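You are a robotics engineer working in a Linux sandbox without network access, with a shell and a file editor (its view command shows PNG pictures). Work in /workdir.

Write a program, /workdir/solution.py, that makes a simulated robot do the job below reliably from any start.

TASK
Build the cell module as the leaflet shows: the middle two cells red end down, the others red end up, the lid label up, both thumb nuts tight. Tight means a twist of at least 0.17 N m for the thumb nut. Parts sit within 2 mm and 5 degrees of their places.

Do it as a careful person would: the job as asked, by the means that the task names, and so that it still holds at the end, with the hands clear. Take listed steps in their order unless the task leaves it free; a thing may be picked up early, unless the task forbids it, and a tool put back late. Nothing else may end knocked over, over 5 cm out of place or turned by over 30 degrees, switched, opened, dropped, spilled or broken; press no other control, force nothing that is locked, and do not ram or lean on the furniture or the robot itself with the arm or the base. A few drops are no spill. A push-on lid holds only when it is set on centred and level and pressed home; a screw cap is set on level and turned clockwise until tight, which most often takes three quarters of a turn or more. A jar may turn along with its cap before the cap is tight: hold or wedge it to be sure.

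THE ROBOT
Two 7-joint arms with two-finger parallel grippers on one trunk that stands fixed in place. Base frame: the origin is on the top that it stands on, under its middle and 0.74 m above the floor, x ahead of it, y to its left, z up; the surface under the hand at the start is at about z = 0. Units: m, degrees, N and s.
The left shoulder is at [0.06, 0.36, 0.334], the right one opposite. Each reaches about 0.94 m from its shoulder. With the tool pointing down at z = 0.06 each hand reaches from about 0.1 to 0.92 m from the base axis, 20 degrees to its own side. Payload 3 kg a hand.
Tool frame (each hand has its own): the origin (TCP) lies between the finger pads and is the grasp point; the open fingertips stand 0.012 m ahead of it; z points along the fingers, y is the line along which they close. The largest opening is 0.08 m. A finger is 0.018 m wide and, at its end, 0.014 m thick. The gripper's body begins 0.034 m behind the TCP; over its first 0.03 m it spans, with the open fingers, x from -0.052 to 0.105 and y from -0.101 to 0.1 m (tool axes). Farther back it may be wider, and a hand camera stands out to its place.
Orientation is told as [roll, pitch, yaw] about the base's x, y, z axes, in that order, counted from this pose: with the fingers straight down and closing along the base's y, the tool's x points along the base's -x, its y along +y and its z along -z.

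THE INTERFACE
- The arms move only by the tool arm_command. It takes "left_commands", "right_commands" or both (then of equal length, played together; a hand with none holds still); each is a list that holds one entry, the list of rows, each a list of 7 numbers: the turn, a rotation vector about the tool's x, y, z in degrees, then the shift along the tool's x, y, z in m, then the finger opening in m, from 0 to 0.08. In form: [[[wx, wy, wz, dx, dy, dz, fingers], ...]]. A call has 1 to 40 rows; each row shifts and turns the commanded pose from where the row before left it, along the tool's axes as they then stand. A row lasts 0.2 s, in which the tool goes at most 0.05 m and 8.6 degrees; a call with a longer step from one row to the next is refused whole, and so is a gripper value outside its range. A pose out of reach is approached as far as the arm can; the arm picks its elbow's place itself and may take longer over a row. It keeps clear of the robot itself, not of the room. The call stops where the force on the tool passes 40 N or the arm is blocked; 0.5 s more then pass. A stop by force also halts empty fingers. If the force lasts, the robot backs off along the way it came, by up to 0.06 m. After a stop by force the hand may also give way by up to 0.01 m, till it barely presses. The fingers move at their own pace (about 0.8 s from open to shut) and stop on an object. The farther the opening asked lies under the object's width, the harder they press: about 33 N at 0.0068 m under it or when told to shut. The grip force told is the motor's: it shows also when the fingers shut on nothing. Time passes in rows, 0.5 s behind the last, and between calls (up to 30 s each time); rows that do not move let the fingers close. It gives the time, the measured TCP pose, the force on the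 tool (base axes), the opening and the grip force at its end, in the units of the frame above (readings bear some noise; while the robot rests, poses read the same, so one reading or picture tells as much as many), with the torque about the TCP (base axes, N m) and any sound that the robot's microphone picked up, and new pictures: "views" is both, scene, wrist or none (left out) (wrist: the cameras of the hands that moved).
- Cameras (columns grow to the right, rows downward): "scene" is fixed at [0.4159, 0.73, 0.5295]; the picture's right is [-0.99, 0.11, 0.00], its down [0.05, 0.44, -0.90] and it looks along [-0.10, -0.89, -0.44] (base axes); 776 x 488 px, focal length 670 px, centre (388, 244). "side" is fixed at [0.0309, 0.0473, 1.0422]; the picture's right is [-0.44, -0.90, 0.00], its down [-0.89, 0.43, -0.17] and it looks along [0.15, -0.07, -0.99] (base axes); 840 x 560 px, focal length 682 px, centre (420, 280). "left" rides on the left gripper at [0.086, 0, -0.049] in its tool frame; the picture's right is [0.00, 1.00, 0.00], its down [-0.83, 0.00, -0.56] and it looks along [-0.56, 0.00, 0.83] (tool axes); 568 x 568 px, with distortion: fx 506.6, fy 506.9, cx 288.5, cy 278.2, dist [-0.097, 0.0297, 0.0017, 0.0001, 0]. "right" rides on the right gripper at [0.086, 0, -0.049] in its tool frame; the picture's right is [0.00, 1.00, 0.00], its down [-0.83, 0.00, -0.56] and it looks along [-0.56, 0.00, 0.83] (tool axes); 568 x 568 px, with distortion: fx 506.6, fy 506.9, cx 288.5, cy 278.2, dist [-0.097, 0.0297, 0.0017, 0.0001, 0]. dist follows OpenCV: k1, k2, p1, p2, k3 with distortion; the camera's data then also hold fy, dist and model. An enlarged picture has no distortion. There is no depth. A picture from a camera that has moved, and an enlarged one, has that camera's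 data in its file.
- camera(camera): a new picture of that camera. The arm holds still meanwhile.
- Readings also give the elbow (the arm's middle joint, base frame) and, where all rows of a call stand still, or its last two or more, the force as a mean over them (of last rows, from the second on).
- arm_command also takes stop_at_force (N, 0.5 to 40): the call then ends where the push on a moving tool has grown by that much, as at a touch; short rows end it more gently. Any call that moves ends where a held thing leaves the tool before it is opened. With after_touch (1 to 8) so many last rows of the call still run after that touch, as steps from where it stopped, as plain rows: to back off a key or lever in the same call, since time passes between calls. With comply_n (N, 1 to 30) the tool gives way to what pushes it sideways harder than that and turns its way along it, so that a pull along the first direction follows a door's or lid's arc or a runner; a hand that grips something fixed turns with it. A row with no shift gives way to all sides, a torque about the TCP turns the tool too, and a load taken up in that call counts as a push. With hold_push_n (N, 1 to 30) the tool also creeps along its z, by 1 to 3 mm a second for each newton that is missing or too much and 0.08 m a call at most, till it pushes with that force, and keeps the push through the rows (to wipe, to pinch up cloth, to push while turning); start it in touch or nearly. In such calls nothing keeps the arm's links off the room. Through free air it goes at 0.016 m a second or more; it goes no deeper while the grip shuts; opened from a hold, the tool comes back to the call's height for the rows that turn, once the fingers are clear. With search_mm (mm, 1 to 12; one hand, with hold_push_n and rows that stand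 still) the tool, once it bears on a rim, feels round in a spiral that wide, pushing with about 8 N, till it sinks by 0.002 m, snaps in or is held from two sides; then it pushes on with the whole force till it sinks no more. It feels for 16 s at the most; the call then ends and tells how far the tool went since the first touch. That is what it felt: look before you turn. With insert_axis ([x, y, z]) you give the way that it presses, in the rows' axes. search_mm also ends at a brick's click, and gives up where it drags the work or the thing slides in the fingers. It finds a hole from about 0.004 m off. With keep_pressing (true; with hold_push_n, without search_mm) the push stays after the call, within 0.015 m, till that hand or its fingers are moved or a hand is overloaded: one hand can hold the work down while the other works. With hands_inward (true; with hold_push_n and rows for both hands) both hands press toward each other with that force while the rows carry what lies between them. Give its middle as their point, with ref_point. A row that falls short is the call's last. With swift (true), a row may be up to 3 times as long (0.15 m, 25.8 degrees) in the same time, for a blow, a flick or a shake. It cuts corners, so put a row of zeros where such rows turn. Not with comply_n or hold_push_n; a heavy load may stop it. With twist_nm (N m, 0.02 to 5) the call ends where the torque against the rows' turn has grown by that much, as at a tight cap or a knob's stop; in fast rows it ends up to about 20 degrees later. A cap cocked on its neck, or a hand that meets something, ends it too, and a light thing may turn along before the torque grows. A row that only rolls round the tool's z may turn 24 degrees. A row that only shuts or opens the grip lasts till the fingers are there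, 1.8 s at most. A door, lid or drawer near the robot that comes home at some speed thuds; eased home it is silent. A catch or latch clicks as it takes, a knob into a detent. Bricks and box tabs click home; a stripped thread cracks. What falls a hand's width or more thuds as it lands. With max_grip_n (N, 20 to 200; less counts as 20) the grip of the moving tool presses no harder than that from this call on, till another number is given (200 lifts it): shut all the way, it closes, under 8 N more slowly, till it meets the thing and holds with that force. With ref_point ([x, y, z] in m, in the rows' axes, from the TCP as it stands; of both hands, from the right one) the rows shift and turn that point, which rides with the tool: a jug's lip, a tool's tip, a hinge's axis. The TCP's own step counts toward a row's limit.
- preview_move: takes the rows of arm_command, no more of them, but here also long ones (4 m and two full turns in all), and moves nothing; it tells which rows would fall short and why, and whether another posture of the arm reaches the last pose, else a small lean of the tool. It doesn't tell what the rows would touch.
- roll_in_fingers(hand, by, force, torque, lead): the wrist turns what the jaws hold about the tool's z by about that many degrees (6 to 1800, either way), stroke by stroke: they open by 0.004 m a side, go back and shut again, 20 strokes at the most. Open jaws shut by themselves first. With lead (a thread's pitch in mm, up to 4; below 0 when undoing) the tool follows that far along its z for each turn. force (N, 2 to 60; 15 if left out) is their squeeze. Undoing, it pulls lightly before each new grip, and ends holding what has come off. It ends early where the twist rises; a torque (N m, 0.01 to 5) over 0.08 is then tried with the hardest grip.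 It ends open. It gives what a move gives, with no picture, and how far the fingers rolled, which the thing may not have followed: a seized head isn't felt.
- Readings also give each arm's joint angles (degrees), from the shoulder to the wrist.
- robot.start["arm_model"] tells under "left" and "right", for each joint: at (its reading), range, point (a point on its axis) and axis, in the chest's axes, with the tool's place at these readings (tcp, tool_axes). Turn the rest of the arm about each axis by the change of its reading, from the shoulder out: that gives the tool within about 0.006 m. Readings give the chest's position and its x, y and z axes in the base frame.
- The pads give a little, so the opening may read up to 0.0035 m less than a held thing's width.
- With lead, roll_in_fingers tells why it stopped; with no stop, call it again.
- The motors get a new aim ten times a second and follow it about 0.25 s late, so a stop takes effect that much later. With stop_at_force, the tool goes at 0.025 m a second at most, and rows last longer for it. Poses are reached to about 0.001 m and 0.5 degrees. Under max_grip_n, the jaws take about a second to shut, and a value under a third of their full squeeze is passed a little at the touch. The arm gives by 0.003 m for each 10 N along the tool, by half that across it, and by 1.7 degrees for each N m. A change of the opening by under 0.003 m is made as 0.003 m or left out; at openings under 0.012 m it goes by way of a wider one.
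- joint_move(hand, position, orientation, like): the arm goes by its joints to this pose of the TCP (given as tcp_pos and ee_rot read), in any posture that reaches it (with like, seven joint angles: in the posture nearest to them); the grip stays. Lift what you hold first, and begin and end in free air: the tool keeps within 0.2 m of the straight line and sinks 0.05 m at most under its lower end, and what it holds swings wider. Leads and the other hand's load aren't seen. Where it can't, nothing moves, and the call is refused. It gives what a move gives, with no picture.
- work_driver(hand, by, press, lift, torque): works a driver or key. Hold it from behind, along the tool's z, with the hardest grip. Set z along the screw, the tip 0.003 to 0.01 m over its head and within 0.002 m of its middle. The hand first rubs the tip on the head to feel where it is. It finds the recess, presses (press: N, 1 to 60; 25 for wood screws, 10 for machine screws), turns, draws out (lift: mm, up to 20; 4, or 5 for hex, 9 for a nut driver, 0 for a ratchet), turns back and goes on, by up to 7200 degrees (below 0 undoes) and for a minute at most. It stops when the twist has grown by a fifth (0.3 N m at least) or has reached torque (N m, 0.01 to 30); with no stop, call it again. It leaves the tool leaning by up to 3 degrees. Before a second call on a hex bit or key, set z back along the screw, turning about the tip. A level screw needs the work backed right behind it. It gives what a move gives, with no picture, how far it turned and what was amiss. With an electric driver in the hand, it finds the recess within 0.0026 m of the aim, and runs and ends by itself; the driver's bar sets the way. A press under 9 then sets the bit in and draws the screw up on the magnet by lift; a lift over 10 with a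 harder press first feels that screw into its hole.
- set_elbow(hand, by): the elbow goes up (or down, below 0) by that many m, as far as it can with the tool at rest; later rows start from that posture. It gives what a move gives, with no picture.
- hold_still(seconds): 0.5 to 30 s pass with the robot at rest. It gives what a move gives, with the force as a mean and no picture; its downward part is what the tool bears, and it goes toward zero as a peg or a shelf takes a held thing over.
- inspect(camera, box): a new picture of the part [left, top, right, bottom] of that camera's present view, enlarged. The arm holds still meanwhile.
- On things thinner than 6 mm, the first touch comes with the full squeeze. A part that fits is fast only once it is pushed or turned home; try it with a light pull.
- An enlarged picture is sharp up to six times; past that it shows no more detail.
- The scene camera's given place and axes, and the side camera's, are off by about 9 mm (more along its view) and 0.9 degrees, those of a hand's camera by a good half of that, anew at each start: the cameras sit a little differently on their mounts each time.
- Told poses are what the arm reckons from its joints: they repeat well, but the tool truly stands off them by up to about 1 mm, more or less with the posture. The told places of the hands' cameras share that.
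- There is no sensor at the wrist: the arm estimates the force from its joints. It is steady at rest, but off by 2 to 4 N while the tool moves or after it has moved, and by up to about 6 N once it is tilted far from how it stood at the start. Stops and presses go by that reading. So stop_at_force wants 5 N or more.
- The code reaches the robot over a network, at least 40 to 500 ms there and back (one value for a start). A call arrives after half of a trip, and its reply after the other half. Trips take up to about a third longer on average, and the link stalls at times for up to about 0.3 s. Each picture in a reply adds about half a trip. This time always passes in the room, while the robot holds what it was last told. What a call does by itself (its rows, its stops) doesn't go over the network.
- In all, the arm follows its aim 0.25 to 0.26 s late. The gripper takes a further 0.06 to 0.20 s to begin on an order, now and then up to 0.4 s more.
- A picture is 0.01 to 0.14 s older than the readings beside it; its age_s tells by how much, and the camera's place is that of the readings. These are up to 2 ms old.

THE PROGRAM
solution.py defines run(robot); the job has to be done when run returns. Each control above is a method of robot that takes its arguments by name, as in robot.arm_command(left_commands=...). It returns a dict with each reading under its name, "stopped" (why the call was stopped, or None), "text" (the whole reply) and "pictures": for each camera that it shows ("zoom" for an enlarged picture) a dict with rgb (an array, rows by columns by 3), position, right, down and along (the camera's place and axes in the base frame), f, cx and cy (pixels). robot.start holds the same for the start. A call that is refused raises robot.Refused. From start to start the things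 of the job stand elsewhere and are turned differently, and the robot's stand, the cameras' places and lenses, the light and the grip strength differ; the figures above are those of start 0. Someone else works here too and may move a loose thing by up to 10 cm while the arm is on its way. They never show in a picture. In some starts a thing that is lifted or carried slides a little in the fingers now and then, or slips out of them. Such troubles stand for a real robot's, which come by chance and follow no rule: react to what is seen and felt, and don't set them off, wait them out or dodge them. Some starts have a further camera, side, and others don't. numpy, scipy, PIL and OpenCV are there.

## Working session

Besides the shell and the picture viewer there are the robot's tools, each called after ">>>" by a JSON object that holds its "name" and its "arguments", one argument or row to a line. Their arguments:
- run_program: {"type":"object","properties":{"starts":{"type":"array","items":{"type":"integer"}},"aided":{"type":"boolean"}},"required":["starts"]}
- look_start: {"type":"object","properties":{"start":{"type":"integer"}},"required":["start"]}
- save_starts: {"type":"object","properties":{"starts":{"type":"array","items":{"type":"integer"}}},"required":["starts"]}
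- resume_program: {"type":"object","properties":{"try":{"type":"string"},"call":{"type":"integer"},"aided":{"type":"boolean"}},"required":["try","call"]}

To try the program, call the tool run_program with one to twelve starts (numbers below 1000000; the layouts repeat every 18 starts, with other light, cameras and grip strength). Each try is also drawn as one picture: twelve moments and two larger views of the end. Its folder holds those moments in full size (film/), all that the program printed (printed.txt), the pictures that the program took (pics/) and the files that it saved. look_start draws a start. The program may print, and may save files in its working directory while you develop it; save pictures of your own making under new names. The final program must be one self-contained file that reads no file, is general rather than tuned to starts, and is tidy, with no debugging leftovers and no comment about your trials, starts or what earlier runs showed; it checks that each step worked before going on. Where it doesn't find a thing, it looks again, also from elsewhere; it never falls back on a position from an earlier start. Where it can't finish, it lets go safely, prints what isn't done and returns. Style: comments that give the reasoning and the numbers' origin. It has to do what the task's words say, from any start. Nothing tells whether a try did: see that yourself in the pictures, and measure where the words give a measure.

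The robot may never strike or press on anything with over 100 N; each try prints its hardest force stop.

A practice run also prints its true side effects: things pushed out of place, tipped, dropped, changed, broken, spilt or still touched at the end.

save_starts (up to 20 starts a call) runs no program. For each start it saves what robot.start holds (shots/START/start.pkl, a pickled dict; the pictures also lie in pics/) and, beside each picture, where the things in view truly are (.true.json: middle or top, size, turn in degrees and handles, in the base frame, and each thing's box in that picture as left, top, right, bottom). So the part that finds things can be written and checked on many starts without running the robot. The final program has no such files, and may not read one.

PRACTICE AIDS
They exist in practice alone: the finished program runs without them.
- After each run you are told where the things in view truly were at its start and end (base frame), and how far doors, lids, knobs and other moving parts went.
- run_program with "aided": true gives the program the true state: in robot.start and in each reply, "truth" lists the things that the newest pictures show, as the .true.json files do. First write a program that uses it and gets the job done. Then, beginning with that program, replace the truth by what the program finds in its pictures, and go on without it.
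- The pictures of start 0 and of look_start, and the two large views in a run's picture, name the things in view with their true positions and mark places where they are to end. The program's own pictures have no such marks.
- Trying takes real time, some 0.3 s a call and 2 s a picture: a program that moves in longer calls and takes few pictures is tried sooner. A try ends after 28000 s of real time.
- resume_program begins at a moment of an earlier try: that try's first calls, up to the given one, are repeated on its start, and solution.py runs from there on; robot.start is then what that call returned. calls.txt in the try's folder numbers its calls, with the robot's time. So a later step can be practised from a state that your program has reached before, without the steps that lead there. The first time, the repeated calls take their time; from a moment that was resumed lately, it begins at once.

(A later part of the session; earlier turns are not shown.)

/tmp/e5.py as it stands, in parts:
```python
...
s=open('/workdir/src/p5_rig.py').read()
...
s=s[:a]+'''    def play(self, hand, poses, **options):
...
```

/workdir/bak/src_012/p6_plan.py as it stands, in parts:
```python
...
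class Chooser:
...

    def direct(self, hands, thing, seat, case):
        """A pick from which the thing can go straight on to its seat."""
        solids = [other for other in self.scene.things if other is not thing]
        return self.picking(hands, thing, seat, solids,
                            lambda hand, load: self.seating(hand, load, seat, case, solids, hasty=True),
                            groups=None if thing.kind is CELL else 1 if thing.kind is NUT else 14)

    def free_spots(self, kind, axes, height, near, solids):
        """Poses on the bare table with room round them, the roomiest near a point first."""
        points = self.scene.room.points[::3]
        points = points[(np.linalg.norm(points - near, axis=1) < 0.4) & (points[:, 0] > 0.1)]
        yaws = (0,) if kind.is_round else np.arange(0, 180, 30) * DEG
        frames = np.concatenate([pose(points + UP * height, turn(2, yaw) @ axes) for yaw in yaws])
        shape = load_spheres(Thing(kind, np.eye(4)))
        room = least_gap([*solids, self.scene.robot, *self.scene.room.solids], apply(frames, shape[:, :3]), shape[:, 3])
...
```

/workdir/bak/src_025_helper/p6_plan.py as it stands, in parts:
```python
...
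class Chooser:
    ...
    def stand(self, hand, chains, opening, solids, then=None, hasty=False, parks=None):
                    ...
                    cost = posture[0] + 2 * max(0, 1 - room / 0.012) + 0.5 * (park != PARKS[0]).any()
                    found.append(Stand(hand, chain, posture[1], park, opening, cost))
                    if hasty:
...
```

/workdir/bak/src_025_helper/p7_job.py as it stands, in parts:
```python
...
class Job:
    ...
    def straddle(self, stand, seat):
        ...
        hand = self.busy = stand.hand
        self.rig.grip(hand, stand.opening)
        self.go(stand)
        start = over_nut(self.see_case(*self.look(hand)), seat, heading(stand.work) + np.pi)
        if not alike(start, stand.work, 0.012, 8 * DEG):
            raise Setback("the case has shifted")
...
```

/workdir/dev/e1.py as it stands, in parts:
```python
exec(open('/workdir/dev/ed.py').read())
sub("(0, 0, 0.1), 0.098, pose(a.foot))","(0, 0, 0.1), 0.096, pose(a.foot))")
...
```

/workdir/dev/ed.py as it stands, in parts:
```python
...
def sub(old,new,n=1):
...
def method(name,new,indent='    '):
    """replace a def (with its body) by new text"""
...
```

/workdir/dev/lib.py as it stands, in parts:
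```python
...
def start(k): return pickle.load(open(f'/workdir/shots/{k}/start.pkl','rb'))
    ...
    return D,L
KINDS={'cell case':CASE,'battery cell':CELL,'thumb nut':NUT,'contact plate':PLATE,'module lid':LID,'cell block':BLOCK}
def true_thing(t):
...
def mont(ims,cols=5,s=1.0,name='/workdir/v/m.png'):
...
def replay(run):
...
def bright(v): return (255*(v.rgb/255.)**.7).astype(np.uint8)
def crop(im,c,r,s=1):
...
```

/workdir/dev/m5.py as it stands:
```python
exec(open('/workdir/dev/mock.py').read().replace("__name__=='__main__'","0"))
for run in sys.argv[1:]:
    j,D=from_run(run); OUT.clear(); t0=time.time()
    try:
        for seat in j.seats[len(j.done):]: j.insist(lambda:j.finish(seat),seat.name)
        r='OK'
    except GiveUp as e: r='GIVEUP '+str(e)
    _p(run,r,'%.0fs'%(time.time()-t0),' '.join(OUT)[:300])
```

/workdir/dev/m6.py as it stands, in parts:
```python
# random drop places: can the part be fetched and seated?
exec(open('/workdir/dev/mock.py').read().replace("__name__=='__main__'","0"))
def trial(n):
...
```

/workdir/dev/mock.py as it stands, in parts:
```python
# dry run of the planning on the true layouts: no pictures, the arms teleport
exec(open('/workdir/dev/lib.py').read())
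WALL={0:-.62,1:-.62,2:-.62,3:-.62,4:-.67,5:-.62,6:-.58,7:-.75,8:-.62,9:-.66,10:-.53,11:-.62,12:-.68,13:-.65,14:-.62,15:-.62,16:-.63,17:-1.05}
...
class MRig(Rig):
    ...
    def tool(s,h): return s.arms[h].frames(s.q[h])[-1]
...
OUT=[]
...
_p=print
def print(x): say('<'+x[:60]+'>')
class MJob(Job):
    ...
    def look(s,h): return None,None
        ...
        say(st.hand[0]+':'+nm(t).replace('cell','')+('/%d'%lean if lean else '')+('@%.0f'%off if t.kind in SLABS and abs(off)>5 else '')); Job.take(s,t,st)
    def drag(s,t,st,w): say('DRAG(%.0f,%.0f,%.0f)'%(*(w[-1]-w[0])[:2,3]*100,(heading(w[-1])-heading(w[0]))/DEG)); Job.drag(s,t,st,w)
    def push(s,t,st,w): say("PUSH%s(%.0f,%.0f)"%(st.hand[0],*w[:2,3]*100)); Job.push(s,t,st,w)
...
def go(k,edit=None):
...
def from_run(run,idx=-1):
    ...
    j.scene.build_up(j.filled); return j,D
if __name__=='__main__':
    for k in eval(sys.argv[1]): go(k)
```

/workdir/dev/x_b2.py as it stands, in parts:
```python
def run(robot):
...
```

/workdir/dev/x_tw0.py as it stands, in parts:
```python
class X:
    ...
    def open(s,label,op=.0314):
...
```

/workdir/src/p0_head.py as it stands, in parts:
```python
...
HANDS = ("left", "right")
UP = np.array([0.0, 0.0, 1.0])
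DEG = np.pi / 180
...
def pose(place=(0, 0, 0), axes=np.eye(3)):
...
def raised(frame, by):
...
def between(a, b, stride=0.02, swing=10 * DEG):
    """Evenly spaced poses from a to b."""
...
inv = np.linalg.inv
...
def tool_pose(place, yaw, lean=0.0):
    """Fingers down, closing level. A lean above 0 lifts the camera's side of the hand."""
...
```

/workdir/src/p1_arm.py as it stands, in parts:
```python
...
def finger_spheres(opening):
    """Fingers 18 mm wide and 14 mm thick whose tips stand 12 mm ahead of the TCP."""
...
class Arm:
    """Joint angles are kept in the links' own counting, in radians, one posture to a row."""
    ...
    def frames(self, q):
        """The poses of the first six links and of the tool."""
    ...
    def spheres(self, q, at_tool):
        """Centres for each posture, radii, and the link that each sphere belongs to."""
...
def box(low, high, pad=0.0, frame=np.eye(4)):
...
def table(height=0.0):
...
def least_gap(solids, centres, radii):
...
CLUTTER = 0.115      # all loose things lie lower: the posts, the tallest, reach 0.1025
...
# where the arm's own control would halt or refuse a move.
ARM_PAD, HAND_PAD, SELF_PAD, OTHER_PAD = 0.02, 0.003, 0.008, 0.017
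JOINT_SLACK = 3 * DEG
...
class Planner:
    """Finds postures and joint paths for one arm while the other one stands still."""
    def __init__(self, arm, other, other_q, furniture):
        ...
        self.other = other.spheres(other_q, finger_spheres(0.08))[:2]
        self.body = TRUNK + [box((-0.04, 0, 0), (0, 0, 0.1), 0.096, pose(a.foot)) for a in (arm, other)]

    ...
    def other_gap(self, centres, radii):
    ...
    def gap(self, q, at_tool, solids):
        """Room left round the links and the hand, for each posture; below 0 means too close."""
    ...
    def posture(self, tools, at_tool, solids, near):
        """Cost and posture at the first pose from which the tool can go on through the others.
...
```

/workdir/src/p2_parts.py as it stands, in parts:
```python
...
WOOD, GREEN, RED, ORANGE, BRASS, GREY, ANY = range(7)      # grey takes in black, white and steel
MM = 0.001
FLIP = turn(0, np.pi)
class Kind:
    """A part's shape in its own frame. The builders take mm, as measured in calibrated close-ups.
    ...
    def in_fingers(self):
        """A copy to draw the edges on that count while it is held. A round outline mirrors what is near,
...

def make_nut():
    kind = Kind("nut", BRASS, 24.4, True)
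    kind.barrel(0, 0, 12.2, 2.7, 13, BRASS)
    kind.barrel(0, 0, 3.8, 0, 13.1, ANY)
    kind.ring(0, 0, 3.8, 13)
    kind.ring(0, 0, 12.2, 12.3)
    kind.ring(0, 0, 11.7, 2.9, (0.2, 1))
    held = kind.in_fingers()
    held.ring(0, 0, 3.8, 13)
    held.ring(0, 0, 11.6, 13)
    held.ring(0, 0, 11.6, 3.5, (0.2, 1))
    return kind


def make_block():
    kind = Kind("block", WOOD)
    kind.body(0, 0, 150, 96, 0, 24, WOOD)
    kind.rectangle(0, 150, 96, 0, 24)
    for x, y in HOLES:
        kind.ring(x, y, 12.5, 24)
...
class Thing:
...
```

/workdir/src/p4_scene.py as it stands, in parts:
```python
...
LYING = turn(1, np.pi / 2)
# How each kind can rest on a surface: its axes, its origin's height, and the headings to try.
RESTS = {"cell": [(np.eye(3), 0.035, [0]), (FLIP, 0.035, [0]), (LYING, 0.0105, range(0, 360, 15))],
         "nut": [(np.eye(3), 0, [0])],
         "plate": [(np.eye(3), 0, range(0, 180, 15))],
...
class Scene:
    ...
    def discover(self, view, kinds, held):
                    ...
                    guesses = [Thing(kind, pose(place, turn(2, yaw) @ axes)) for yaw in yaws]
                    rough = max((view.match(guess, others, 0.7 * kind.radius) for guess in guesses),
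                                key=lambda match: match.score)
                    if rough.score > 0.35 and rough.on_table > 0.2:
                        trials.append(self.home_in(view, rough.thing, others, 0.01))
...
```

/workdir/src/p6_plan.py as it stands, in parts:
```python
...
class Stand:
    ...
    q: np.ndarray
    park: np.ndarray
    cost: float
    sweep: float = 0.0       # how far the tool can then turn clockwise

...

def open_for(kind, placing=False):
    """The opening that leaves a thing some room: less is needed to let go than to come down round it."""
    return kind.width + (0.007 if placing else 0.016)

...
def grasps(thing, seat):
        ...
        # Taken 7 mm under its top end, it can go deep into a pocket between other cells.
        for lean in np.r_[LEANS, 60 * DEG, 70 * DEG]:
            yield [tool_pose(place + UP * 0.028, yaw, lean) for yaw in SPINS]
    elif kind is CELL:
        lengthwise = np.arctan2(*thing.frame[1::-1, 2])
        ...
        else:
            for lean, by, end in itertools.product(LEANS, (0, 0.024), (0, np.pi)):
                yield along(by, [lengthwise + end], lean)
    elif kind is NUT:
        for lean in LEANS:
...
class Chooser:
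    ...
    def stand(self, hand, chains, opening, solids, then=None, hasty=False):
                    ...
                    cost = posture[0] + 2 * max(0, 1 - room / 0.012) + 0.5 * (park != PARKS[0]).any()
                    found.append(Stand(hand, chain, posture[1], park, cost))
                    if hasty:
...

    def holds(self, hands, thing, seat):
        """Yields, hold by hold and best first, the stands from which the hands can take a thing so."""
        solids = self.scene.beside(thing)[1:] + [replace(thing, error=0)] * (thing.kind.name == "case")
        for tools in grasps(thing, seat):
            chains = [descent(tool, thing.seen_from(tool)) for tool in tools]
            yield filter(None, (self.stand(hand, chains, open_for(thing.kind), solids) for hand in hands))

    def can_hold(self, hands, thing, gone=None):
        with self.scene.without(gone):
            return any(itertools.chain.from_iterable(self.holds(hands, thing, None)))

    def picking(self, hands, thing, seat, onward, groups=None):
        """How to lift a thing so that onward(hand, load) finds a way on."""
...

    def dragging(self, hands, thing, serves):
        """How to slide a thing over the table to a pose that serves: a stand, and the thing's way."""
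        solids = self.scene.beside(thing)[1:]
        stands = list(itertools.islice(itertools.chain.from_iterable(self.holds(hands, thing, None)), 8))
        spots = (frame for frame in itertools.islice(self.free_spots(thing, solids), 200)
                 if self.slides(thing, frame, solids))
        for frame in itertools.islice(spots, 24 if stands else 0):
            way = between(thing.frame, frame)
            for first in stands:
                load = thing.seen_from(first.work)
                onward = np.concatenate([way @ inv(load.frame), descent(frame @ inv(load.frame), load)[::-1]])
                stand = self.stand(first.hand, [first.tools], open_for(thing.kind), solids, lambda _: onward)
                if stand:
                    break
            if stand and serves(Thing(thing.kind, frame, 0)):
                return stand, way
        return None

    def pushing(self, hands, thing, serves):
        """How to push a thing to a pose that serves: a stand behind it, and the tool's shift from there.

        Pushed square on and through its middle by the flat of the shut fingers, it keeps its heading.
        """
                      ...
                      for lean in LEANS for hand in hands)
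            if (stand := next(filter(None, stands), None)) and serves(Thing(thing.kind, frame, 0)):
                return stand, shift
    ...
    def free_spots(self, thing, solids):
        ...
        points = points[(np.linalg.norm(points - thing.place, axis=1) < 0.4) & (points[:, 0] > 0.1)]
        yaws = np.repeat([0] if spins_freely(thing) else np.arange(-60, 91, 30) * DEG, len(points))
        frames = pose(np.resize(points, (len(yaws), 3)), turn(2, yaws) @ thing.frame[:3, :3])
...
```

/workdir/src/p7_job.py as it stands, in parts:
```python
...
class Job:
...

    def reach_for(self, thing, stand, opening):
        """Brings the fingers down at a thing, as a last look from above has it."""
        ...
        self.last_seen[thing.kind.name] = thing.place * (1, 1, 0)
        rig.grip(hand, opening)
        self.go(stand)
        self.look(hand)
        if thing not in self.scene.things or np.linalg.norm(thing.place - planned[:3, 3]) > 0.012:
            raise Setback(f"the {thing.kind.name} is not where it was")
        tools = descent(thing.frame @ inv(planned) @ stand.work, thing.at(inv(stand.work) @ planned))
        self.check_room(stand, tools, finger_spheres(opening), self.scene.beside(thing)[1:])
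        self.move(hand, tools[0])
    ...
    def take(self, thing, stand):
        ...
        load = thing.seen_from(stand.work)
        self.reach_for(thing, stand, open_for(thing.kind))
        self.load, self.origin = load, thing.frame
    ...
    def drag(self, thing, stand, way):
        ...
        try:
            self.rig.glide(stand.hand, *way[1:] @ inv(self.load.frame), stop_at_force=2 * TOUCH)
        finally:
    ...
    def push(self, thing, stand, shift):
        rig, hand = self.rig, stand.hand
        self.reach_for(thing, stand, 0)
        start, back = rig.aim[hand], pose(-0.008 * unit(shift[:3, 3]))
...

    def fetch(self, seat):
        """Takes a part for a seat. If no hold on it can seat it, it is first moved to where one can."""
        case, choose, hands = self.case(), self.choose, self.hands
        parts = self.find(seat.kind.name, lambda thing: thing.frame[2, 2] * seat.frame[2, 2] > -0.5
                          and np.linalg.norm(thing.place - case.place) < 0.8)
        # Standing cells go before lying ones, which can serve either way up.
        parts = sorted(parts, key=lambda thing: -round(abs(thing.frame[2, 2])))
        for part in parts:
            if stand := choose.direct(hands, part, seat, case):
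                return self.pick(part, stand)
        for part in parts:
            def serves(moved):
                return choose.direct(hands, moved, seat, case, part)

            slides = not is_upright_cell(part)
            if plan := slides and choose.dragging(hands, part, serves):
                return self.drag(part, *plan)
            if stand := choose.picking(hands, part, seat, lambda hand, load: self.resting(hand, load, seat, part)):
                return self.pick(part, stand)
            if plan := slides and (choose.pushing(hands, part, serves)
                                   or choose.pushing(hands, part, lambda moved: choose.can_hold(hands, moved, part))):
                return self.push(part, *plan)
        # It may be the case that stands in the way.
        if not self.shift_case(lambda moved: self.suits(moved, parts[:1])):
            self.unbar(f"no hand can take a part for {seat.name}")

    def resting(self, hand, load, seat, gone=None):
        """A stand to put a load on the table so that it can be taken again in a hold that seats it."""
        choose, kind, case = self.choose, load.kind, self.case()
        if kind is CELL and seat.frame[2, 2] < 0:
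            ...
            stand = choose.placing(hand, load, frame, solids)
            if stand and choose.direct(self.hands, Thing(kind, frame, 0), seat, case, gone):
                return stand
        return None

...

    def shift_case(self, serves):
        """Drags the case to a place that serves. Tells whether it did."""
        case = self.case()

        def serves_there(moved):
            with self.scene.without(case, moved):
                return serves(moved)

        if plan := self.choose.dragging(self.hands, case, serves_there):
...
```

View /workdir/v/m.png

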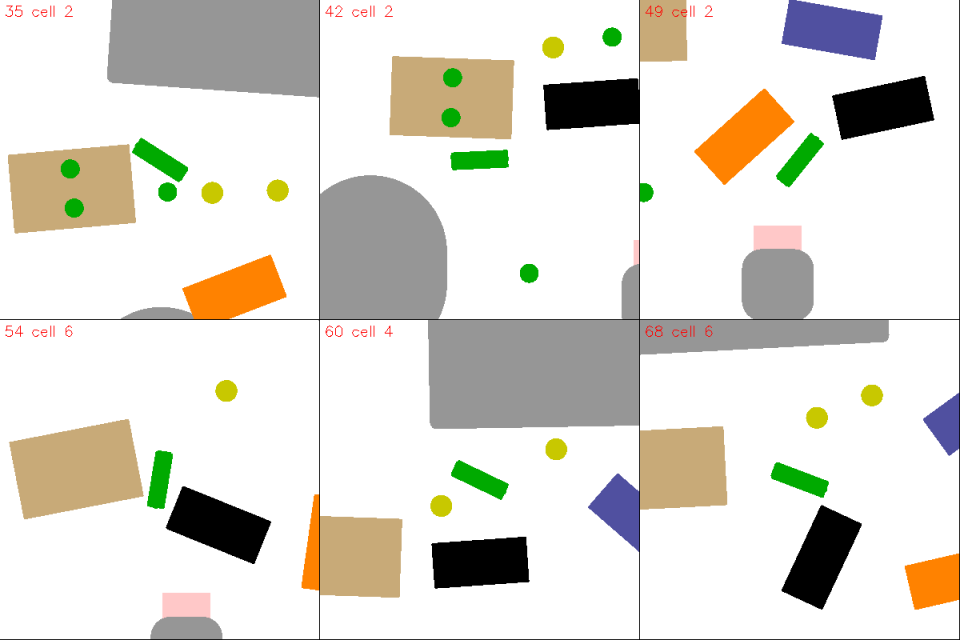

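```bash
cd /workdir; cat > /tmp/e.py <<'E'
exec(open('/workdir/dev/ed.py').read())
sub("box((-0.04, 0, 0), (0, 0, 0.1), 0.096,","box((-0.04, 0, 0), (0, 0, 0.1), 0.1,")
sub("    park: np.ndarray\n    cost","    park: np.ndarray\n    opening: float\n    cost")
sub("Stand(hand, chain, posture[1], park, cost)","Stand(hand, chain, posture[1], park, opening, cost)")
sub("""        for lean in np.r_[LEANS, 60 * DEG, 70 * DEG]:
            yield [tool_pose(place + UP * 0.028, yaw, lean) for yaw in SPINS]
""","""        for back, lean in itertools.product((0, 0.007), np.r_[LEANS, 60 * DEG, 70 * DEG]):
            yield [tool_pose(place + UP * 0.028, yaw, lean) @ pose(-UP * back) for yaw in SPINS]
""")
sub("""            for lean, by, end in itertools.product(LEANS, (0, 0.024), (0, np.pi)):
                yield along(by, [lengthwise + end], lean)
""","""            for lean, by in itertools.product(np.r_[LEANS, -30 * DEG, 60 * DEG], (0, 0.03, -0.03)):
                yield along(by, [lengthwise, lengthwise + np.pi], lean)
""")
sub("""def open_for(kind, placing=False):
    \"\"\"The opening that leaves a thing some room: less is needed to let go than to come down round it.\"\"\"
    return kind.width + (0.007 if placing else 0.016)""","""def open_for(kind, narrow=False):
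    \"\"\"The opening that leaves a thing ample room, or just enough: to let go, and in tight spots.\"\"\"
    return kind.width + (0.007 if narrow else 0.016)""")
method('holds','''
    def holds(self, hands, thing, seat):
        """Yields, hold by hold and best first, the stands from which the hands can take a thing so."""
        solids = self.scene.beside(thing)[1:] + [replace(thing, error=0)] * (thing.kind.name == "case")
        for tools in grasps(thing, seat):
            chains = [descent(tool, thing.seen_from(tool)) for tool in tools]
            yield filter(None, (self.stand(hand, chains, open_for(thing.kind), solids)
                                or self.stand(hand, chains, open_for(thing.kind, True), solids) for hand in hands))
''')
method('can_hold','''
    def can_hold(self, hands, thing, seat=None):
        return any(itertools.chain.from_iterable(self.holds(hands, thing, seat)))
''')
method('direct','''
    def direct(self, hands, thing, seat, case):
        """A pick from which a thing can go straight on to its seat."""
        solids = self.scene.beside(thing)[1:]
        return self.picking(hands, thing, seat,
                            lambda hand, load: self.seating(hand, load, seat, case, solids, hasty=True),
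                            groups=None if thing.kind is CELL else 1 if thing.kind is NUT else 14)

    def would_serve(self, thing, frame, serves):
        """Puts a test to the scene as it would be with a thing at another pose."""
        moved = Thing(thing.kind, frame, 0)
        with self.scene.without(thing, moved):
            return serves(moved)
''')
method('dragging','''
    def dragging(self, hands, thing, serves):
        """How to move a thing to a pose that serves: a stand, and the thing's way.

        It slides over the table. Only a cell or a nut, which is light, may be lifted over what is in the way.
        """
        solids = self.scene.beside(thing)[1:]
        stands = list(itertools.islice(itertools.chain.from_iterable(self.holds(hands, thing, None)), 8))
        spots = ((frame, self.slides(thing, frame, solids))
                 for frame in itertools.islice(self.free_spots(thing, solids), 200 if stands else 0))
        for frame, slides in itertools.islice((spot for spot in spots if spot[1] or thing.kind.is_round), 30):
            stops = [thing.frame, *([] if slides else [raised(thing.frame, CLUTTER), raised(frame, CLUTTER)]), frame]
            way = np.concatenate([between(a, b)[1:] for a, b in zip(stops, stops[1:])])
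            for first in stands:
                load = thing.seen_from(first.work)
                onward = np.concatenate([way @ inv(load.frame), descent(frame @ inv(load.frame), load)[::-1]])
                if stand := self.stand(first.hand, [first.tools], first.opening, solids, lambda _: onward):
                    break
            if stand and self.would_serve(thing, frame, serves):
                return stand, way
        return None
''')
sub("if (stand := next(filter(None, stands), None)) and serves(Thing(thing.kind, frame, 0)):","if (stand := next(filter(None, stands), None)) and self.would_serve(thing, frame, serves):")
sub("*way[1:] @ inv(self.load.frame)","*way @ inv(self.load.frame)")
sub("def reach_for(self, thing, stand, opening):","def reach_for(self, thing, stand):")
sub("        rig.grip(hand, opening)\n        self.go(stand)\n        self.look(hand)\n        if thing not","        rig.grip(hand, stand.opening)\n        self.go(stand)\n        self.look(hand)\n        if thing not")
sub("self.check_room(stand, tools, finger_spheres(opening), self.scene.beside(thing)[1:])","self.check_room(stand, tools, finger_spheres(stand.opening), self.scene.beside(thing)[1:])")
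sub("self.reach_for(thing, stand, open_for(thing.kind))","self.reach_for(thing, stand)")
sub("self.reach_for(thing, stand, 0)","self.reach_for(thing, stand)")
method('fetch','''
    def fetch(self, seat):
        """Takes a part for a seat. If no hold on it can seat it, it is first moved to where one can."""
        case, choose, hands = self.case(), self.choose, self.hands
        parts = self.find(seat.kind.name, lambda thing: thing.frame[2, 2] * seat.frame[2, 2] > -0.5
                          and np.linalg.norm(thing.place - case.place) < 0.8)
        # Standing cells go before lying ones, which can serve either way up.
        parts = sorted(parts, key=lambda thing: -round(abs(thing.frame[2, 2])))
        for part in parts:
            if stand := choose.direct(hands, part, seat, case):
                return self.pick(part, stand)
        # The best move makes the part ready for its seat; failing that, one may at least free it a little.
        gains = (lambda part, case: choose.direct(hands, part, seat, case),
                 lambda part, case: choose.can_hold(hands, part, seat),
                 lambda part, case: choose.can_hold(hands, part))
        for gain, part in itertools.product(gains, parts):
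            if gain(part, case):
                continue
            slides = not is_upright_cell(part)
            if plan := slides and choose.dragging(hands, part, lambda moved: gain(moved, case)):
                return self.drag(part, *plan)
            if stand := choose.picking(hands, part, seat, lambda hand, load: self.resting(hand, load, seat, part)):
                return self.pick(part, stand)
            if plan := slides and choose.pushing(hands, part, lambda moved: gain(moved, case)):
                return self.push(part, *plan)
            if self.shift_case(lambda moved: gain(part, moved) and self.suits(moved)):
                return None
        return self.unbar(f"no hand can take a part for {seat.name}")
''')
sub("""            if stand and choose.direct(self.hands, Thing(kind, frame, 0), seat, case, gone):
                return stand
""","""            with self.scene.without(gone):
                if stand and choose.direct(self.hands, Thing(kind, frame, 0), seat, case):
                    return stand
""")
method('shift_case','''
    def shift_case(self, serves):
        """Drags the case to a place that serves. Tells whether it did."""
        case = self.case()
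        if plan := self.choose.dragging(self.hands, case, serves):
            self.drag(case, *plan)
        return bool(plan)
''')
sub("np.arange(-60, 91, 30) * DEG, len(points))","np.arange(-150, 181, 30) * DEG, len(points))")
E
python3 /tmp/e.py; sed -i "s/(w\[-1\]-w\[0\])\[:2,3\]/(w[-1]-t.frame)[:2,3]/; s/heading(w\[-1\])-heading(w\[0\])/heading(w[-1])-heading(t.frame)/" dev/mock.py
export OMP_NUM_THREADS=1 OPENBLAS_NUM_THREADS=1; time timeout 570 python3 dev/m6.py "[35,42,49,54,60,68]" all; python3 dev/m5.py 016_start18 016_start30
```

```text
35 L17 ok cellL(340,-358,58) case(336,-642) 2s DRAG(13,19,0) l:L/10 r:L/-20
42 L6 GIVEUP cellL(175,223,-87) case(245,82) 75s 
49 L13 ok cellL(157,-28,-39) case(222,-132) 22s DRAG(-1,-3,0) l:case DRAG(5,17,0) r:L/10 r:L/-20
54 L0 ok cellL(216,33,171) case(160,-40) 1s DRAG(12,-1,0) l:L/10 r:L/-10
60 L6 ok cellL(349,82,-116) case(245,82) 9s DRAG(-2,-7,0) l:case r:L/-20 SET r:U
68 L14 ok cellL(318,-14,-111) case(221,-41) 8s DRAG(-3,9,0) r:case l:L/-20
5 of 6 direct 0
016_start18 GIVEUP no cell was found 87s DRAG(9,-4,0) l:case DRAG(22,22,0) l:L/-20 r:L/-20 x X X X X X X X X X X X X X X X <cell 6: no free way was found; trying again> X X X X X X X X X X X X X X X <cell 6: no free way was found; trying again> x x x X x x
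016_start30 OK 16s l:U/60 l:plate l:lid l:nut DRAG(6,-4,0) l:case l:nut
real	1m15.796s
user	2m3.009s
sys	0m2.362s
```

```bash
cd /workdir; cat > /tmp/a.py <<'E'
exec(open('/workdir/dev/mock.py').read().replace("__name__=='__main__'","0"))
j,D=from_run('016_start18'); OUT.clear()
r0=Planner.route
def route(s,a,b,at,plain=True):
    r=r0(s,a,b,at,plain)
    if not r:
        _p('FAIL',np.round(a/DEG),np.round(b/DEG),s.gap(np.array([a,b]),at,[table(CLUTTER)]),s.arm.frames(np.array([a,b]))[-1][:,:3,3]); pickle.dump((s,a,b,at),open('/tmp/route.pkl','wb')); raise SystemExit
    return r
Planner.route=route
seat=j.seats[len(j.done)]; j.insist(lambda:j.finish(seat),seat.name)
E
python3 /tmp/a.py; grep -h -B1 -A1 "no free way\|refused" runs/016_start*/log.txt | cut -c1-200 | uniq | head -30
```

```text
      path right 5
the plate: no free way was found; trying again
      path right 7
--
[314|69]   held w 0.0208 23.7
      right a move was refused: it found no way there; nothing moved [46, 12, 19, -123, -6, 105, 60] [79, 9, 9, -131, -2, 140, 79]
      path right 4
      right a move was refused: it found no way there; nothing moved [80, 9, 2, -130, -2, 136, 58] [79, 9, 9, -131, -2, 140, 79]
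cell 4: no free way was found; trying again
      right a move was refused: it found no way there; nothing moved [80, 9, 2, -130, -2, 136, 58] [79, 9, 9, -131, -2, 140, 49]
      right a move was refused: it found no way there; nothing moved [68, 12, 0, -129, -3, 139, 0] [79, 9, 9, -131, -2, 140, 49]
cell 4: no free way was found; trying again
      path right 4
      right a move was refused: it found no way there; nothing moved [69, 6, 11, -133, -37, 122, -79] [79, 9, 9, -131, -2, 140, -116]
      right a move was refused: it found no way there; nothing moved [72, -6, -3, -148, -1, 136, -84] [79, 9, 9, -131, -2, 140, -116]
cell 4: no free way was found; trying again
      path right 4
--
[356|80] PICK cellL (261.0,307.0,10.3) right yaw 104 lean 0 q[-140, -48, -138, -90, -36, 123, 34] hold (0.0,0.0,3.0) #33
cell 6: no free way was found; trying again
[416|129] DRAG cellL (320.0,340.0) -76 -> -76
--
[456|131]   held w 0.0201 35.1
      right a move was refused: it found no way there; nothing moved [60, 66, 26, -45, -29, 98, -158] [63, 45, 7, -89, 33, 62, 73]
[467|133]   load (-22.4,-0.0,8.8) tilt -79.1 sup 0.38  err(-0.1,-0.4,0.9) tilt 1 #36
```

```bash
cd /workdir; export OMP_NUM_THREADS=1 OPENBLAS_NUM_THREADS=1; python3 /tmp/a.py; grep -v "wound\|stroke\|  load\|  held\|lower True" runs/016_start33/log.txt | cut -c1-210 | sed -n 1,60p
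```

```text
      path left 4
      path right 4
[131|49] survey ['right', 'left'] block(287,179) case(120,100) cellD(261,130) cellD(314,230) cellL(260,305) cellU(262,180) cellU(312,179) cellU(401,49) lid(259,-188) nut(318,71) nut(346,-102) plate(261,-33) ['(
[131|50] PICK cellD (260.7,129.7,41.0) right yaw 60 lean 0 q[72, 9, -4, -131, 1, 140, 52] hold (0.0,0.0,28.0) #18
[187|53]   case (120.6,99.2) 82.5  err(-0.4,0.2,-0.3) tilt 0 dyaw -0.5
[207|58]   case (120.5,99.1) 82.5  err(-0.5,0.1,-0.6) tilt 0 dyaw -0.5
[207|58]   sits cell 1 True [45 15 10 12  8 11] #20
[207|58] PICK cellD (312.9,228.9,40.9) right yaw -135 lean 0 q[66, 25, 1, -106, 0, 131, -113] hold (0.0,0.0,28.0) #21
[228|60]   case (120.7,99.1) 82.5  err(-0.3,0.1,-0.1) tilt 0 dyaw -0.5
[244|65]   case (120.5,99.2) 82.4  err(-0.5,0.2,-0.3) tilt 0 dyaw -0.6
[244|65]   sits cell 2 True [42 17 15 11 10 11] #23
[244|66] PICK cellU (262.5,180.7,41.0) right yaw -165 lean 0 q[68, 16, 2, -121, -1, 136, -80] hold (0.0,0.0,28.0) #24
[266|69]   case (120.8,99.5) 82.5  err(-0.2,0.5,-0.2) tilt 0 dyaw -0.5
[278|70]   case (120.6,99.2) 82.5  err(-0.4,0.2,-0.3) tilt 0 dyaw -0.5
[278|70]   sits cell 3 True [59 20 20 12  6  2] #26
[278|71] PICK cellU (312.3,179.1,41.1) right yaw -120 lean 0 q[68, 18, -3, -117, 1, 135, -131] hold (0.0,0.0,28.0) #27
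[300|73]   case (120.8,99.3) 82.5  err(-0.2,0.3,-0.2) tilt 0 dyaw -0.5
      path right 4
[317|74]   case (120.6,99.3) 82.6  err(-0.4,0.3,-0.2) tilt 0 dyaw -0.4
[317|74]   sits cell 4 True [46  7 14  4  1  1] #29
[317|75] PICK cellU (401.0,49.2,35.0) right yaw 30 lean 0 q[57, 9, -7, -130, 2, 139, 64] hold (-0.0,0.0,28.0) #30
[340|76]   case (120.7,99.0) 82.5  err(-0.3,-0.0,-0.2) tilt 0 dyaw -0.5
[356|79]   case (120.6,99.1) 82.5  err(-0.4,0.1,-0.4) tilt 0 dyaw -0.5
[356|80]   sits cell 5 True [46 13 17 10 10  5] #32
[356|80] DRAG cellL (320.0,340.0) -76 -> -76
[356|80] PICK cellL (261.0,307.0,10.3) right yaw 104 lean 0 q[-140, -48, -138, -90, -36, 123, 34] hold (0.0,0.0,3.0) #33
cell 6: no free way was found; trying again
[416|129] DRAG cellL (320.0,340.0) -76 -> -76
[416|129] PICK cellL (261.0,307.0,10.3) right yaw -76 lean 0 q[49, 43, 29, -91, -24, 127, -152] hold (-0.0,0.0,3.0) #33
[442|130] PICK cellL (320.1,339.5,10.5) right yaw -76 lean -10 q[60, 67, 28, -44, -31, 97, -158] hold (-22.9,0.0,8.5) #35
      right a move was refused: it found no way there; nothing moved [60, 66, 26, -45, -29, 98, -158] [63, 45, 7, -89, 33, 62, 73]
[467|134]   case (120.6,99.1) 82.5  err(-0.4,0.1,-0.4) tilt 0 dyaw -0.5
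[484|136]   case (120.7,99.1) 82.5  err(-0.3,0.1,-0.0) tilt 0 dyaw -0.5
[484|136]   sits cell 6 True [52 10 16 10  3  1] #37
[484|136] PICK plate (261.8,-33.3,-0.2) right yaw 100 lean 0 q[60, -5, -2, -159, 0, 154, 4] hold (-0.0,0.0,13.5) #38
[505|138]   case (120.4,99.2) 82.5  err(-0.6,0.2,-0.1) tilt 0 dyaw -0.5
      ["stopped in row 3 (right hand): the force on the tool changed by as much as was asked; the commanded pose now
[519|140]   case (120.3,99.2) 82.5  err(-0.7,0.2,-0.1) tilt 0 dyaw -0.5
[519|140]   sits the plate True [67 10 10  3  2  2] #40
[519|140] PICK lid (258.7,-188.3,-0.3) right yaw -121 lean 0 q[-19, -88, 87, -171, 86, 91, 157] hold (-15.0,-0.0,13.5) #41
[550|143]   case (120.7,99.2) 82.2  err(-0.3,0.2,0.2) tilt 0 dyaw -0.8
[564|144]   case (120.7,99.1) 82.5  err(-0.3,0.1,0.2) tilt 0 dyaw -0.5
[564|144]   sits the lid True [48  8 10  6  9  5] #43
[564|145] PICK nut (318.8,70.7,-0.1) right yaw 105 lean 0 q[63, 11, -4, -137, 1, 148, -2] hold (0.0,0.0,13.5) #44
      path right 4
[594|148]   case (120.8,98.7) 82.4  err(-0.2,-0.3,0.0) tilt 0 dyaw -0.6
      ["stopped in row 2 (right hand): the force on the tool changed by as much as was asked; the commanded pose now
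[611|149]   case (120.3,98.6) 82.8  err(0.3,-0.4,-0.2) tilt 0 dyaw -0.2
[611|149]   sits nut 1 True [52 10  9  5  7  1] #46
[611|149] TIGHTEN nut 1 case 82.8
[622|152]   case (120.3,98.5) 83.0  err(0.3,-0.5,0.6) tilt 0 dyaw -0.0
[764|154]   case (129.7,95.2) 72.3  err(0.7,0.2,0.7) tilt 0 dyaw 0.3
[764|154]   sits nut 1 True [54  7  6  1  1  0] #49
[764|155] PICK nut (346.3,-101.8,-0.0) right yaw -150 lean 0 q[49, -5, -7, -159, -1, 154, -122] hold (0.0,0.0,13.5) #50
[785|159]   case (129.9,95.3) 72.3  err(0.9,0.3,0.7) tilt 0 dyaw 0.3
      ["stopped in row 2 (right hand): the force on the tool changed by as much as was asked; the commanded pose now
[801|161]   case (129.7,94.4) 71.9  err(0.7,-0.6,0.7) tilt 0 dyaw 0.9
[801|161]   sits nut 2 True [71 15  4  9  1  0] #52
[801|161] TIGHTEN nut 2 case 71.9
[811|163]   case (130.1,95.6) 71.8  err(1.1,0.6,0.8) tilt 0 dyaw 0.8
```

```bash
cd /workdir; export OMP_NUM_THREADS=1 OPENBLAS_NUM_THREADS=1; echo '_p(OUT)' >> /tmp/a.py; python3 /tmp/a.py; grep -l "79, 9, 9" runs/016*/log.txt; grep -n -B6 -A22 -m1 "79, 9, 9" $(grep -l "79, 9, 9" runs/016*/log.txt) | grep -v "  load\|  held\|lower True" | cut -c1-170
```

```text
['DRAG(9,-4,0)', 'l:case', 'DRAG(22,22,0)', 'l:L/-20', 'r:L/-20', 'x']
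runs/016_start30/log.txt
23-[285|66]   case (109.6,159.1) 10.0  err(-0.4,0.1,0.2) tilt 0 dyaw -0.0
25-[297|67]   case (109.6,159.3) 10.0  err(-0.4,0.4,0.4) tilt 0 dyaw -0.0
26-[297|67]   sits cell 3 True [62 11 17 12  8  4] #28
27-[297|69] PICK cellU (293.4,174.3,41.1) right yaw 165 lean 0 q[64, 17, 2, -119, -1, 136, -53] hold (0.0,0.0,28.0) #29
29:      right a move was refused: it found no way there; nothing moved [46, 12, 19, -123, -6, 105, 60] [79, 9, 9, -131, -2, 140, 79]
30-      right a move was refused: it found no way there; nothing moved [46, 12, 19, -123, -6, 105, 60] [79, 9, 9, -131, -2, 140, 79]
31-      path right 4
32-      right a move was refused: it found no way there; nothing moved [80, 9, 2, -130, -2, 136, 58] [79, 9, 9, -131, -2, 140, 79]
33-      right a move was refused: it found no way there; nothing moved [80, 9, 2, -130, -2, 136, 58] [79, 9, 9, -131, -2, 140, 79]
34-      right a move was refused: it found no way there; nothing moved [80, 9, 2, -130, -2, 136, 58] [79, 9, 9, -131, -2, 140, 79]
35-cell 4: no free way was found; trying again
36-      right a move was refused: it found no way there; nothing moved [80, 9, 2, -130, -2, 136, 58] [79, 9, 9, -131, -2, 140, 49]
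37-      right a move was refused: it found no way there; nothing moved [80, 9, 2, -130, -2, 136, 58] [79, 9, 9, -131, -2, 140, 49]
38-      right a move was refused: it found no way there; nothing moved [68, 12, 0, -129, -3, 139, 0] [79, 9, 9, -131, -2, 140, 49]
39-      right a move was refused: it found no way there; nothing moved [68, 12, 0, -129, -3, 139, 0] [79, 9, 9, -131, -2, 140, 49]
40-      right a move was refused: it found no way there; nothing moved [68, 12, 0, -129, -3, 139, 0] [79, 9, 9, -131, -2, 140, 49]
41-cell 4: no free way was found; trying again
42-      path right 4
43-      right a move was refused: it found no way there; nothing moved [69, 6, 11, -133, -37, 122, -79] [79, 9, 9, -131, -2, 140, -116]
44-      right a move was refused: it found no way there; nothing moved [69, 6, 11, -133, -37, 122, -79] [79, 9, 9, -131, -2, 140, -116]
45-      right a move was refused: it found no way there; nothing moved [72, -6, -3, -148, -1, 136, -84] [79, 9, 9, -131, -2, 140, -116]
46-      right a move was refused: it found no way there; nothing moved [72, -6, -3, -148, -1, 136, -84] [79, 9, 9, -131, -2, 140, -116]
47-      right a move was refused: it found no way there; nothing moved [72, -6, -3, -148, -1, 136, -84] [79, 9, 9, -131, -2, 140, -116]
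48-cell 4: no free way was found; trying again
49-      path right 4
51-[369|77]   case (109.7,159.1) 10.0  err(-0.3,0.1,0.5) tilt 0 dyaw -0.0
```

```bash
cd /workdir; export OMP_NUM_THREADS=1 OPENBLAS_NUM_THREADS=1; python3 dev/m5.py 016_start18 | cut -c1-200; cat > /tmp/b.py <<'E'
exec(open('/workdir/dev/lib.py').read())
D,L=replay('016_start30'); st=start(12); arms={h:Arm(h,st) for h in HANDS}
print([ (i,np.round(D[i]['q']['left']/DEG).astype(int).tolist(),np.round(D[i]['q']['right']/DEG).astype(int).tolist()) for i in (27,29,30)])
pl=Planner(arms['right'],arms['left'],D[29]['q']['left'],[])
for q in [[79,9,9,-131,-2,140,79],[79,9,9,-131,-2,140,-116],[80,9,2,-130,-2,136,58],np.round(D[30]['q']['right']/DEG),np.round(D[27]['q']['right']/DEG)]:
    q=np.array(q)*DEG; c,r,l=arms['right'].spheres(q[None],finger_spheres(.02))
    print(np.round(q/DEG),np.round(arms['right'].frames(q)[-1][:3,3]*1e3),'body',[[int(1e3*least_gap([b],c[:,l==k],r[l==k])[0]) for k in (3,4,5,6)] for b in pl.body[1:3]+pl.body[-1:]],'other',[int(1e3*(pl.other_gap(c[:,l==k],r[l==k])[0]+OTHER_PAD)) for k in (4,5,6)])
E
python3 /tmp/b.py
```

```text
016_start18 GIVEUP no cell was found 81s DRAG(9,-4,0) l:case DRAG(22,22,0) l:L/-20 r:L/-20 x X X X X X X X X X X X X X X X <cell 6: no free way was found; trying again> X X X X X X X X X X X X X X X <
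[(27, [0, -30, 0, -100, 0, 70, 45], [46, 7, 41, -136, -7, 141, 7]), (29, [0, -30, 0, -100, 0, 70, 45], [64, 16, 2, -120, -1, 136, -53]), (30, [44, -19, 0, -34, 1, 89, 45], [76, 9, 12, -131, -3, 140, -86])]
[  79.    9.    9. -131.   -2.  140.   79.] [ 78. 169. 186.] body [[460, 247, 250, 135], [131, 14, 93, 71], [527, 249, 187, 78]] other [105, 20, 11]
[  79.    9.    9. -131.   -2.  140. -116.] [ 78. 169. 186.] body [[460, 247, 250, 150], [131, 14, 93, 121], [527, 249, 187, 58]] other [105, 20, 12]
[  80.    9.    2. -130.   -2.  136.   58.] [135. 157. 186.] body [[462, 252, 259, 134], [151, 53, 134, 112], [531, 245, 195, 97]] other [95, 39, 24]
[  76.    9.   12. -131.   -3.  140.  -86.] [ 78. 169. 187.] body [[460, 247, 250, 145], [133, 14, 94, 120], [528, 250, 188, 67]] other [106, 20, -19]
[  46.    7.   41. -136.   -7.  141.    7.] [ 84. 143. 186.] body [[467, 243, 247, 124], [159, 13, 92, 60], [545, 269, 202, 105]] other [131, 45, 31]
```

```bash
cd /workdir; grep -n "nut" runs/016_start21/log.txt | cut -c1-170 | head -24; cat > /tmp/b.py <<'E'
exec(open('/workdir/dev/lib.py').read())
D,L=replay('016_start21'); ims=[]
for i in range(44,58):
    d=D[i]; v=d['v']
    for t in d['truth'] or []:
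        if t['name']=='thumb nut' and v.shows(v.project(np.array(t['centre'])),20) and v.scale(np.array(t['centre']))>2000 and len(ims)<15:
            c=np.array(t['centre']); r=int(v.scale(c)*.02); im=cv2.resize(crop(bright(v),v.project(c),r),(200,200),interpolation=cv2.INTER_CUBIC)
            cv2.putText(im,'%d t%d z%.0f'%(i,t['tilt'],c[2]*1e3),(3,14),0,.5,(255,0,0)); ims.append(im)
mont(ims,5)
E
rm -f v/m.png; python3 /tmp/b.py
```

```text
2:[116|49] survey ['right', 'left'] block(334,221) case(286,-55) cellD(303,176) cellD(365,268) cellU(103,122) cellU(309,225) cellU(438,114) lid(358,-243) nut(281,92) nut(
66:[528|82] PICK nut (280.3,92.2,-0.0) left yaw -120 lean 0 q[-49, -11, -2, -166, -1, 155, 115] hold (0.0,0.0,13.5) #43
69:nut 1: a move was stopped: stopped in row 7 (left hand): the held thing left the tool; the commanded pose is now the measured one; trying again
70:[545|82] DROP nut tool (280.0,92.9,138.0) from (280.2,92.3,-0.1) now (241.0,126.0,7.0) t180 (429.0,12.0,7.0) t0
71:[548|82] PICK nut (429.7,11.6,-0.0) left yaw -30 lean 0 q[-41, 12, -3, -136, 1, 148, 31] hold (-0.0,-0.0,13.5) #44
79:[582|87]   sits nut 1 True [49  2  7 11  3  2] #46
80:[582|87] TIGHTEN nut 1 case -91.5
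107:[700|93]   sits nut 1 True [46 14 11  8  2  1] #49
108:[717|96] PICK nut (244.4,124.8,-0.0) right yaw 75 lean 0 q[66, 13, 3, -134, -1, 147, 40] hold (0.0,0.0,13.5) #54
111:nut 2: a move was stopped: stopped (right hand): the held thing left the tool; the commanded pose is now the measured one; trying again
112:[743|98] DROP nut tool (261.8,80.0,142.0) from (241.2,124.7,-0.0) now (259.0,92.0,7.0) t180 (287.0,-5.0,100.0) t0
113:[750|99] PICK nut (257.4,91.5,-0.0) right yaw -30 lean 0 q[77, 10, -10, -139, 3, 149, 139] hold (0.0,-0.0,13.5) #56
122:[802|109]   sits nut 2 True [19 11  8  4  2  0] #60
123:[802|109] TIGHTEN nut 2 case -91.4
199:nut 2: nut 2 does not come tight; trying again
200:[1077|112] TIGHTEN nut 2 case -91.2
202:nut 2: nut 2 does not come tight; trying again
203:[1088|114] TIGHTEN nut 2 case -90.3
205:nut 2: nut 2 does not come tight; trying again
206:[1098|116] TIGHTEN nut 2 case -90.3
208:nut 2: nut 2 does not come tight; trying again
209:[1108|118] TIGHTEN nut 2 case -90.2
211:nut 2: nut 2 does not come tight; trying again
212:[1117|120] TIGHTEN nut 2 case -90.3
```

View /workdir/v/m.png

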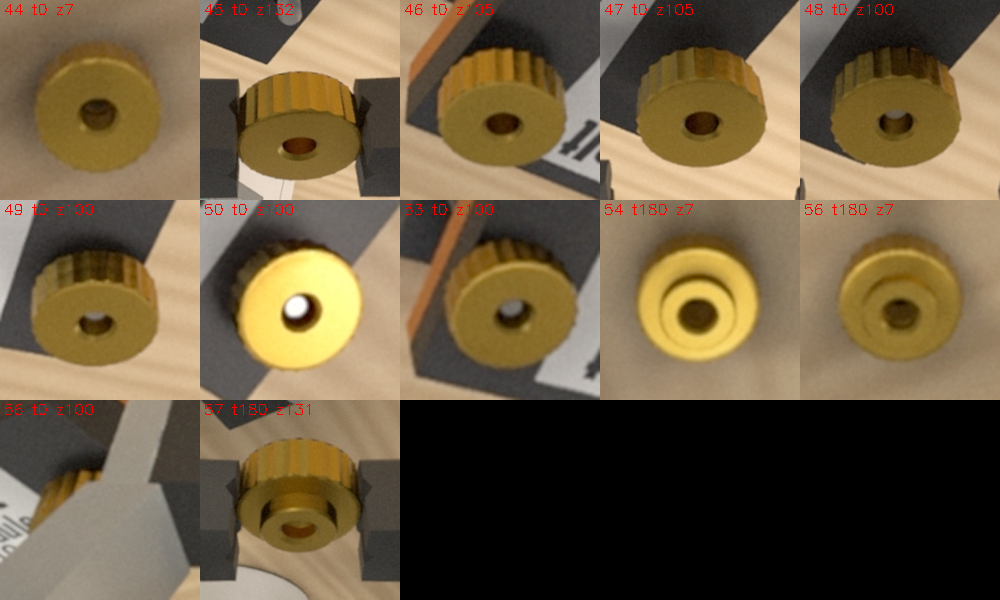

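```bash
cd /workdir; cat > /tmp/e.py <<'E'
exec(open('/workdir/dev/ed.py').read())
sub("0.02, 0.003, 0.008, 0.017","0.02, 0.003, 0.008, 0.021")
method('make_nut','''
def make_nut():
    """A knurled wheel on a hub."""
    kind = Kind("nut", BRASS, 24.4, True)
    kind.barrel(0, 0, 12.2, 3, 13, BRASS)
    kind.barrel(0, 0, 7.2, 0, 3, BRASS)
    kind.barrel(0, 0, 3.8, -0.1, 13.1, ANY)
    kind.ring(0, 0, 3.8, 13)
    kind.ring(0, 0, 12.2, 12.3)
    kind.ring(0, 0, 11.7, 2.9, (0.2, 1))
    held = kind.in_fingers()
    held.ring(0, 0, 3.8, 13)
    held.ring(0, 0, 11.6, 13)
    held.ring(0, 0, 11.6, 3.5, (0.2, 1))
    for shape in (kind, held):
        shape.ring(0, 0, 3.8, 0)
        shape.ring(0, 0, 7, 0)
    return kind
''','')
sub('''"nut": [(np.eye(3), 0, [0])],''','''"nut": [(np.eye(3), 0, [0]), (FLIP, 0.013, []), (LYING, 0.012, range(0, 360, 30))],''')
sub("# How each kind can rest on a surface: its axes, its origin's height, and the headings to try.","# How each kind can rest on a surface: its axes, its origin's height, and the headings to try.\n# Whether a nut is upside down shows only close up, in the fingers.")
sub("""                    rough = max((view.match(guess, others, 0.7 * kind.radius) for guess in guesses),
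                                key=lambda match: match.score)
                    if rough.score > 0.35 and rough.on_table > 0.2:""","""                    rough = max((view.match(guess, others, 0.7 * kind.radius) for guess in guesses),
                                key=lambda match: match.score, default=None)
                    if rough and rough.score > 0.35 and rough.on_table > 0.2:""")
E
python3 /tmp/e.py; cat > /tmp/b.py <<'E'
exec(open('/workdir/dev/lib.py').read())
import multiprocessing as mp
def one(run):
    D,L=replay(run); out=[]; st=start(int(run.split('start')[1])%18); sc=Scene({h:Arm(h,st) for h in HANDS},Room([d['v'] for d in D[:10]])); rim=tot=0; bad=[]
    for i,d in enumerate(D):
        v=d['v']
        if d['L'] and d['L'].kind is NUT:
            r=[]
            for fl in (np.eye(4),pose(UP*.013,FLIP)):
                best=0
                for sl in (0,3,6):
                    F=raised(v.tool@d['L'].frame,-sl*MM)@fl; t,s=refine([v],Thing(NUT.held,F),[],HELD,(8,5,3,2),pose(F[:3,3],v.tool[:3,:3])); best=max(best,s*v.match(Thing(NUT,t.frame),[]).score**2)
                r.append(best)
            out.append('%d:%.0f/%.0f'%(i,r[0]*100,r[1]*100))
        elif i<19 or i%3==0:
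            sc.things=[t for t in d['T'] if t.kind is not NUT] if i>18 else [t for t in D[19]['T'] if t.kind is not NUT]
            if d['filled']>7: continue
            sc.discover(v,[NUT],d['L'] and d['L'].at(v.tool@d['L'].frame))
            for t in sc.all('nut'):
                tot+=1
                if abs(t.frame[2,2])<.5: rim+=1; bad.append('%d@%.0f'%(i,v.scale(t.place)))
    return '%s %s rim %d/%d %s'%(run[4:],' '.join(out),rim,tot,bad)
with mp.Pool(2) as P:
    for l in P.imap(one,['016_start%d'%k for k in (19,20,21,24,25,26,29,33,35)]): print(l)
E
export OMP_NUM_THREADS=1 OPENBLAS_NUM_THREADS=1; python3 /tmp/b.py
```

```text
start19 55:40/7 65:38/11 rim 0/23 []
start20 45:25/3 51:27/2 rim 0/10 []
start21 45:26/4 57:29/37 rim 0/23 []
start24 68:30/11 71:38/3 rim 0/24 []
start25 48:28/2 56:30/2 rim 0/24 []
start26 44:28/8 47:35/3 53:34/2 rim 0/25 []
start29 45:40/1 51:37/3 rim 0/19 []
start33 45:35/4 51:19/4 rim 0/19 []
start35 42:40/5 50:35/4 rim 0/13 []
```

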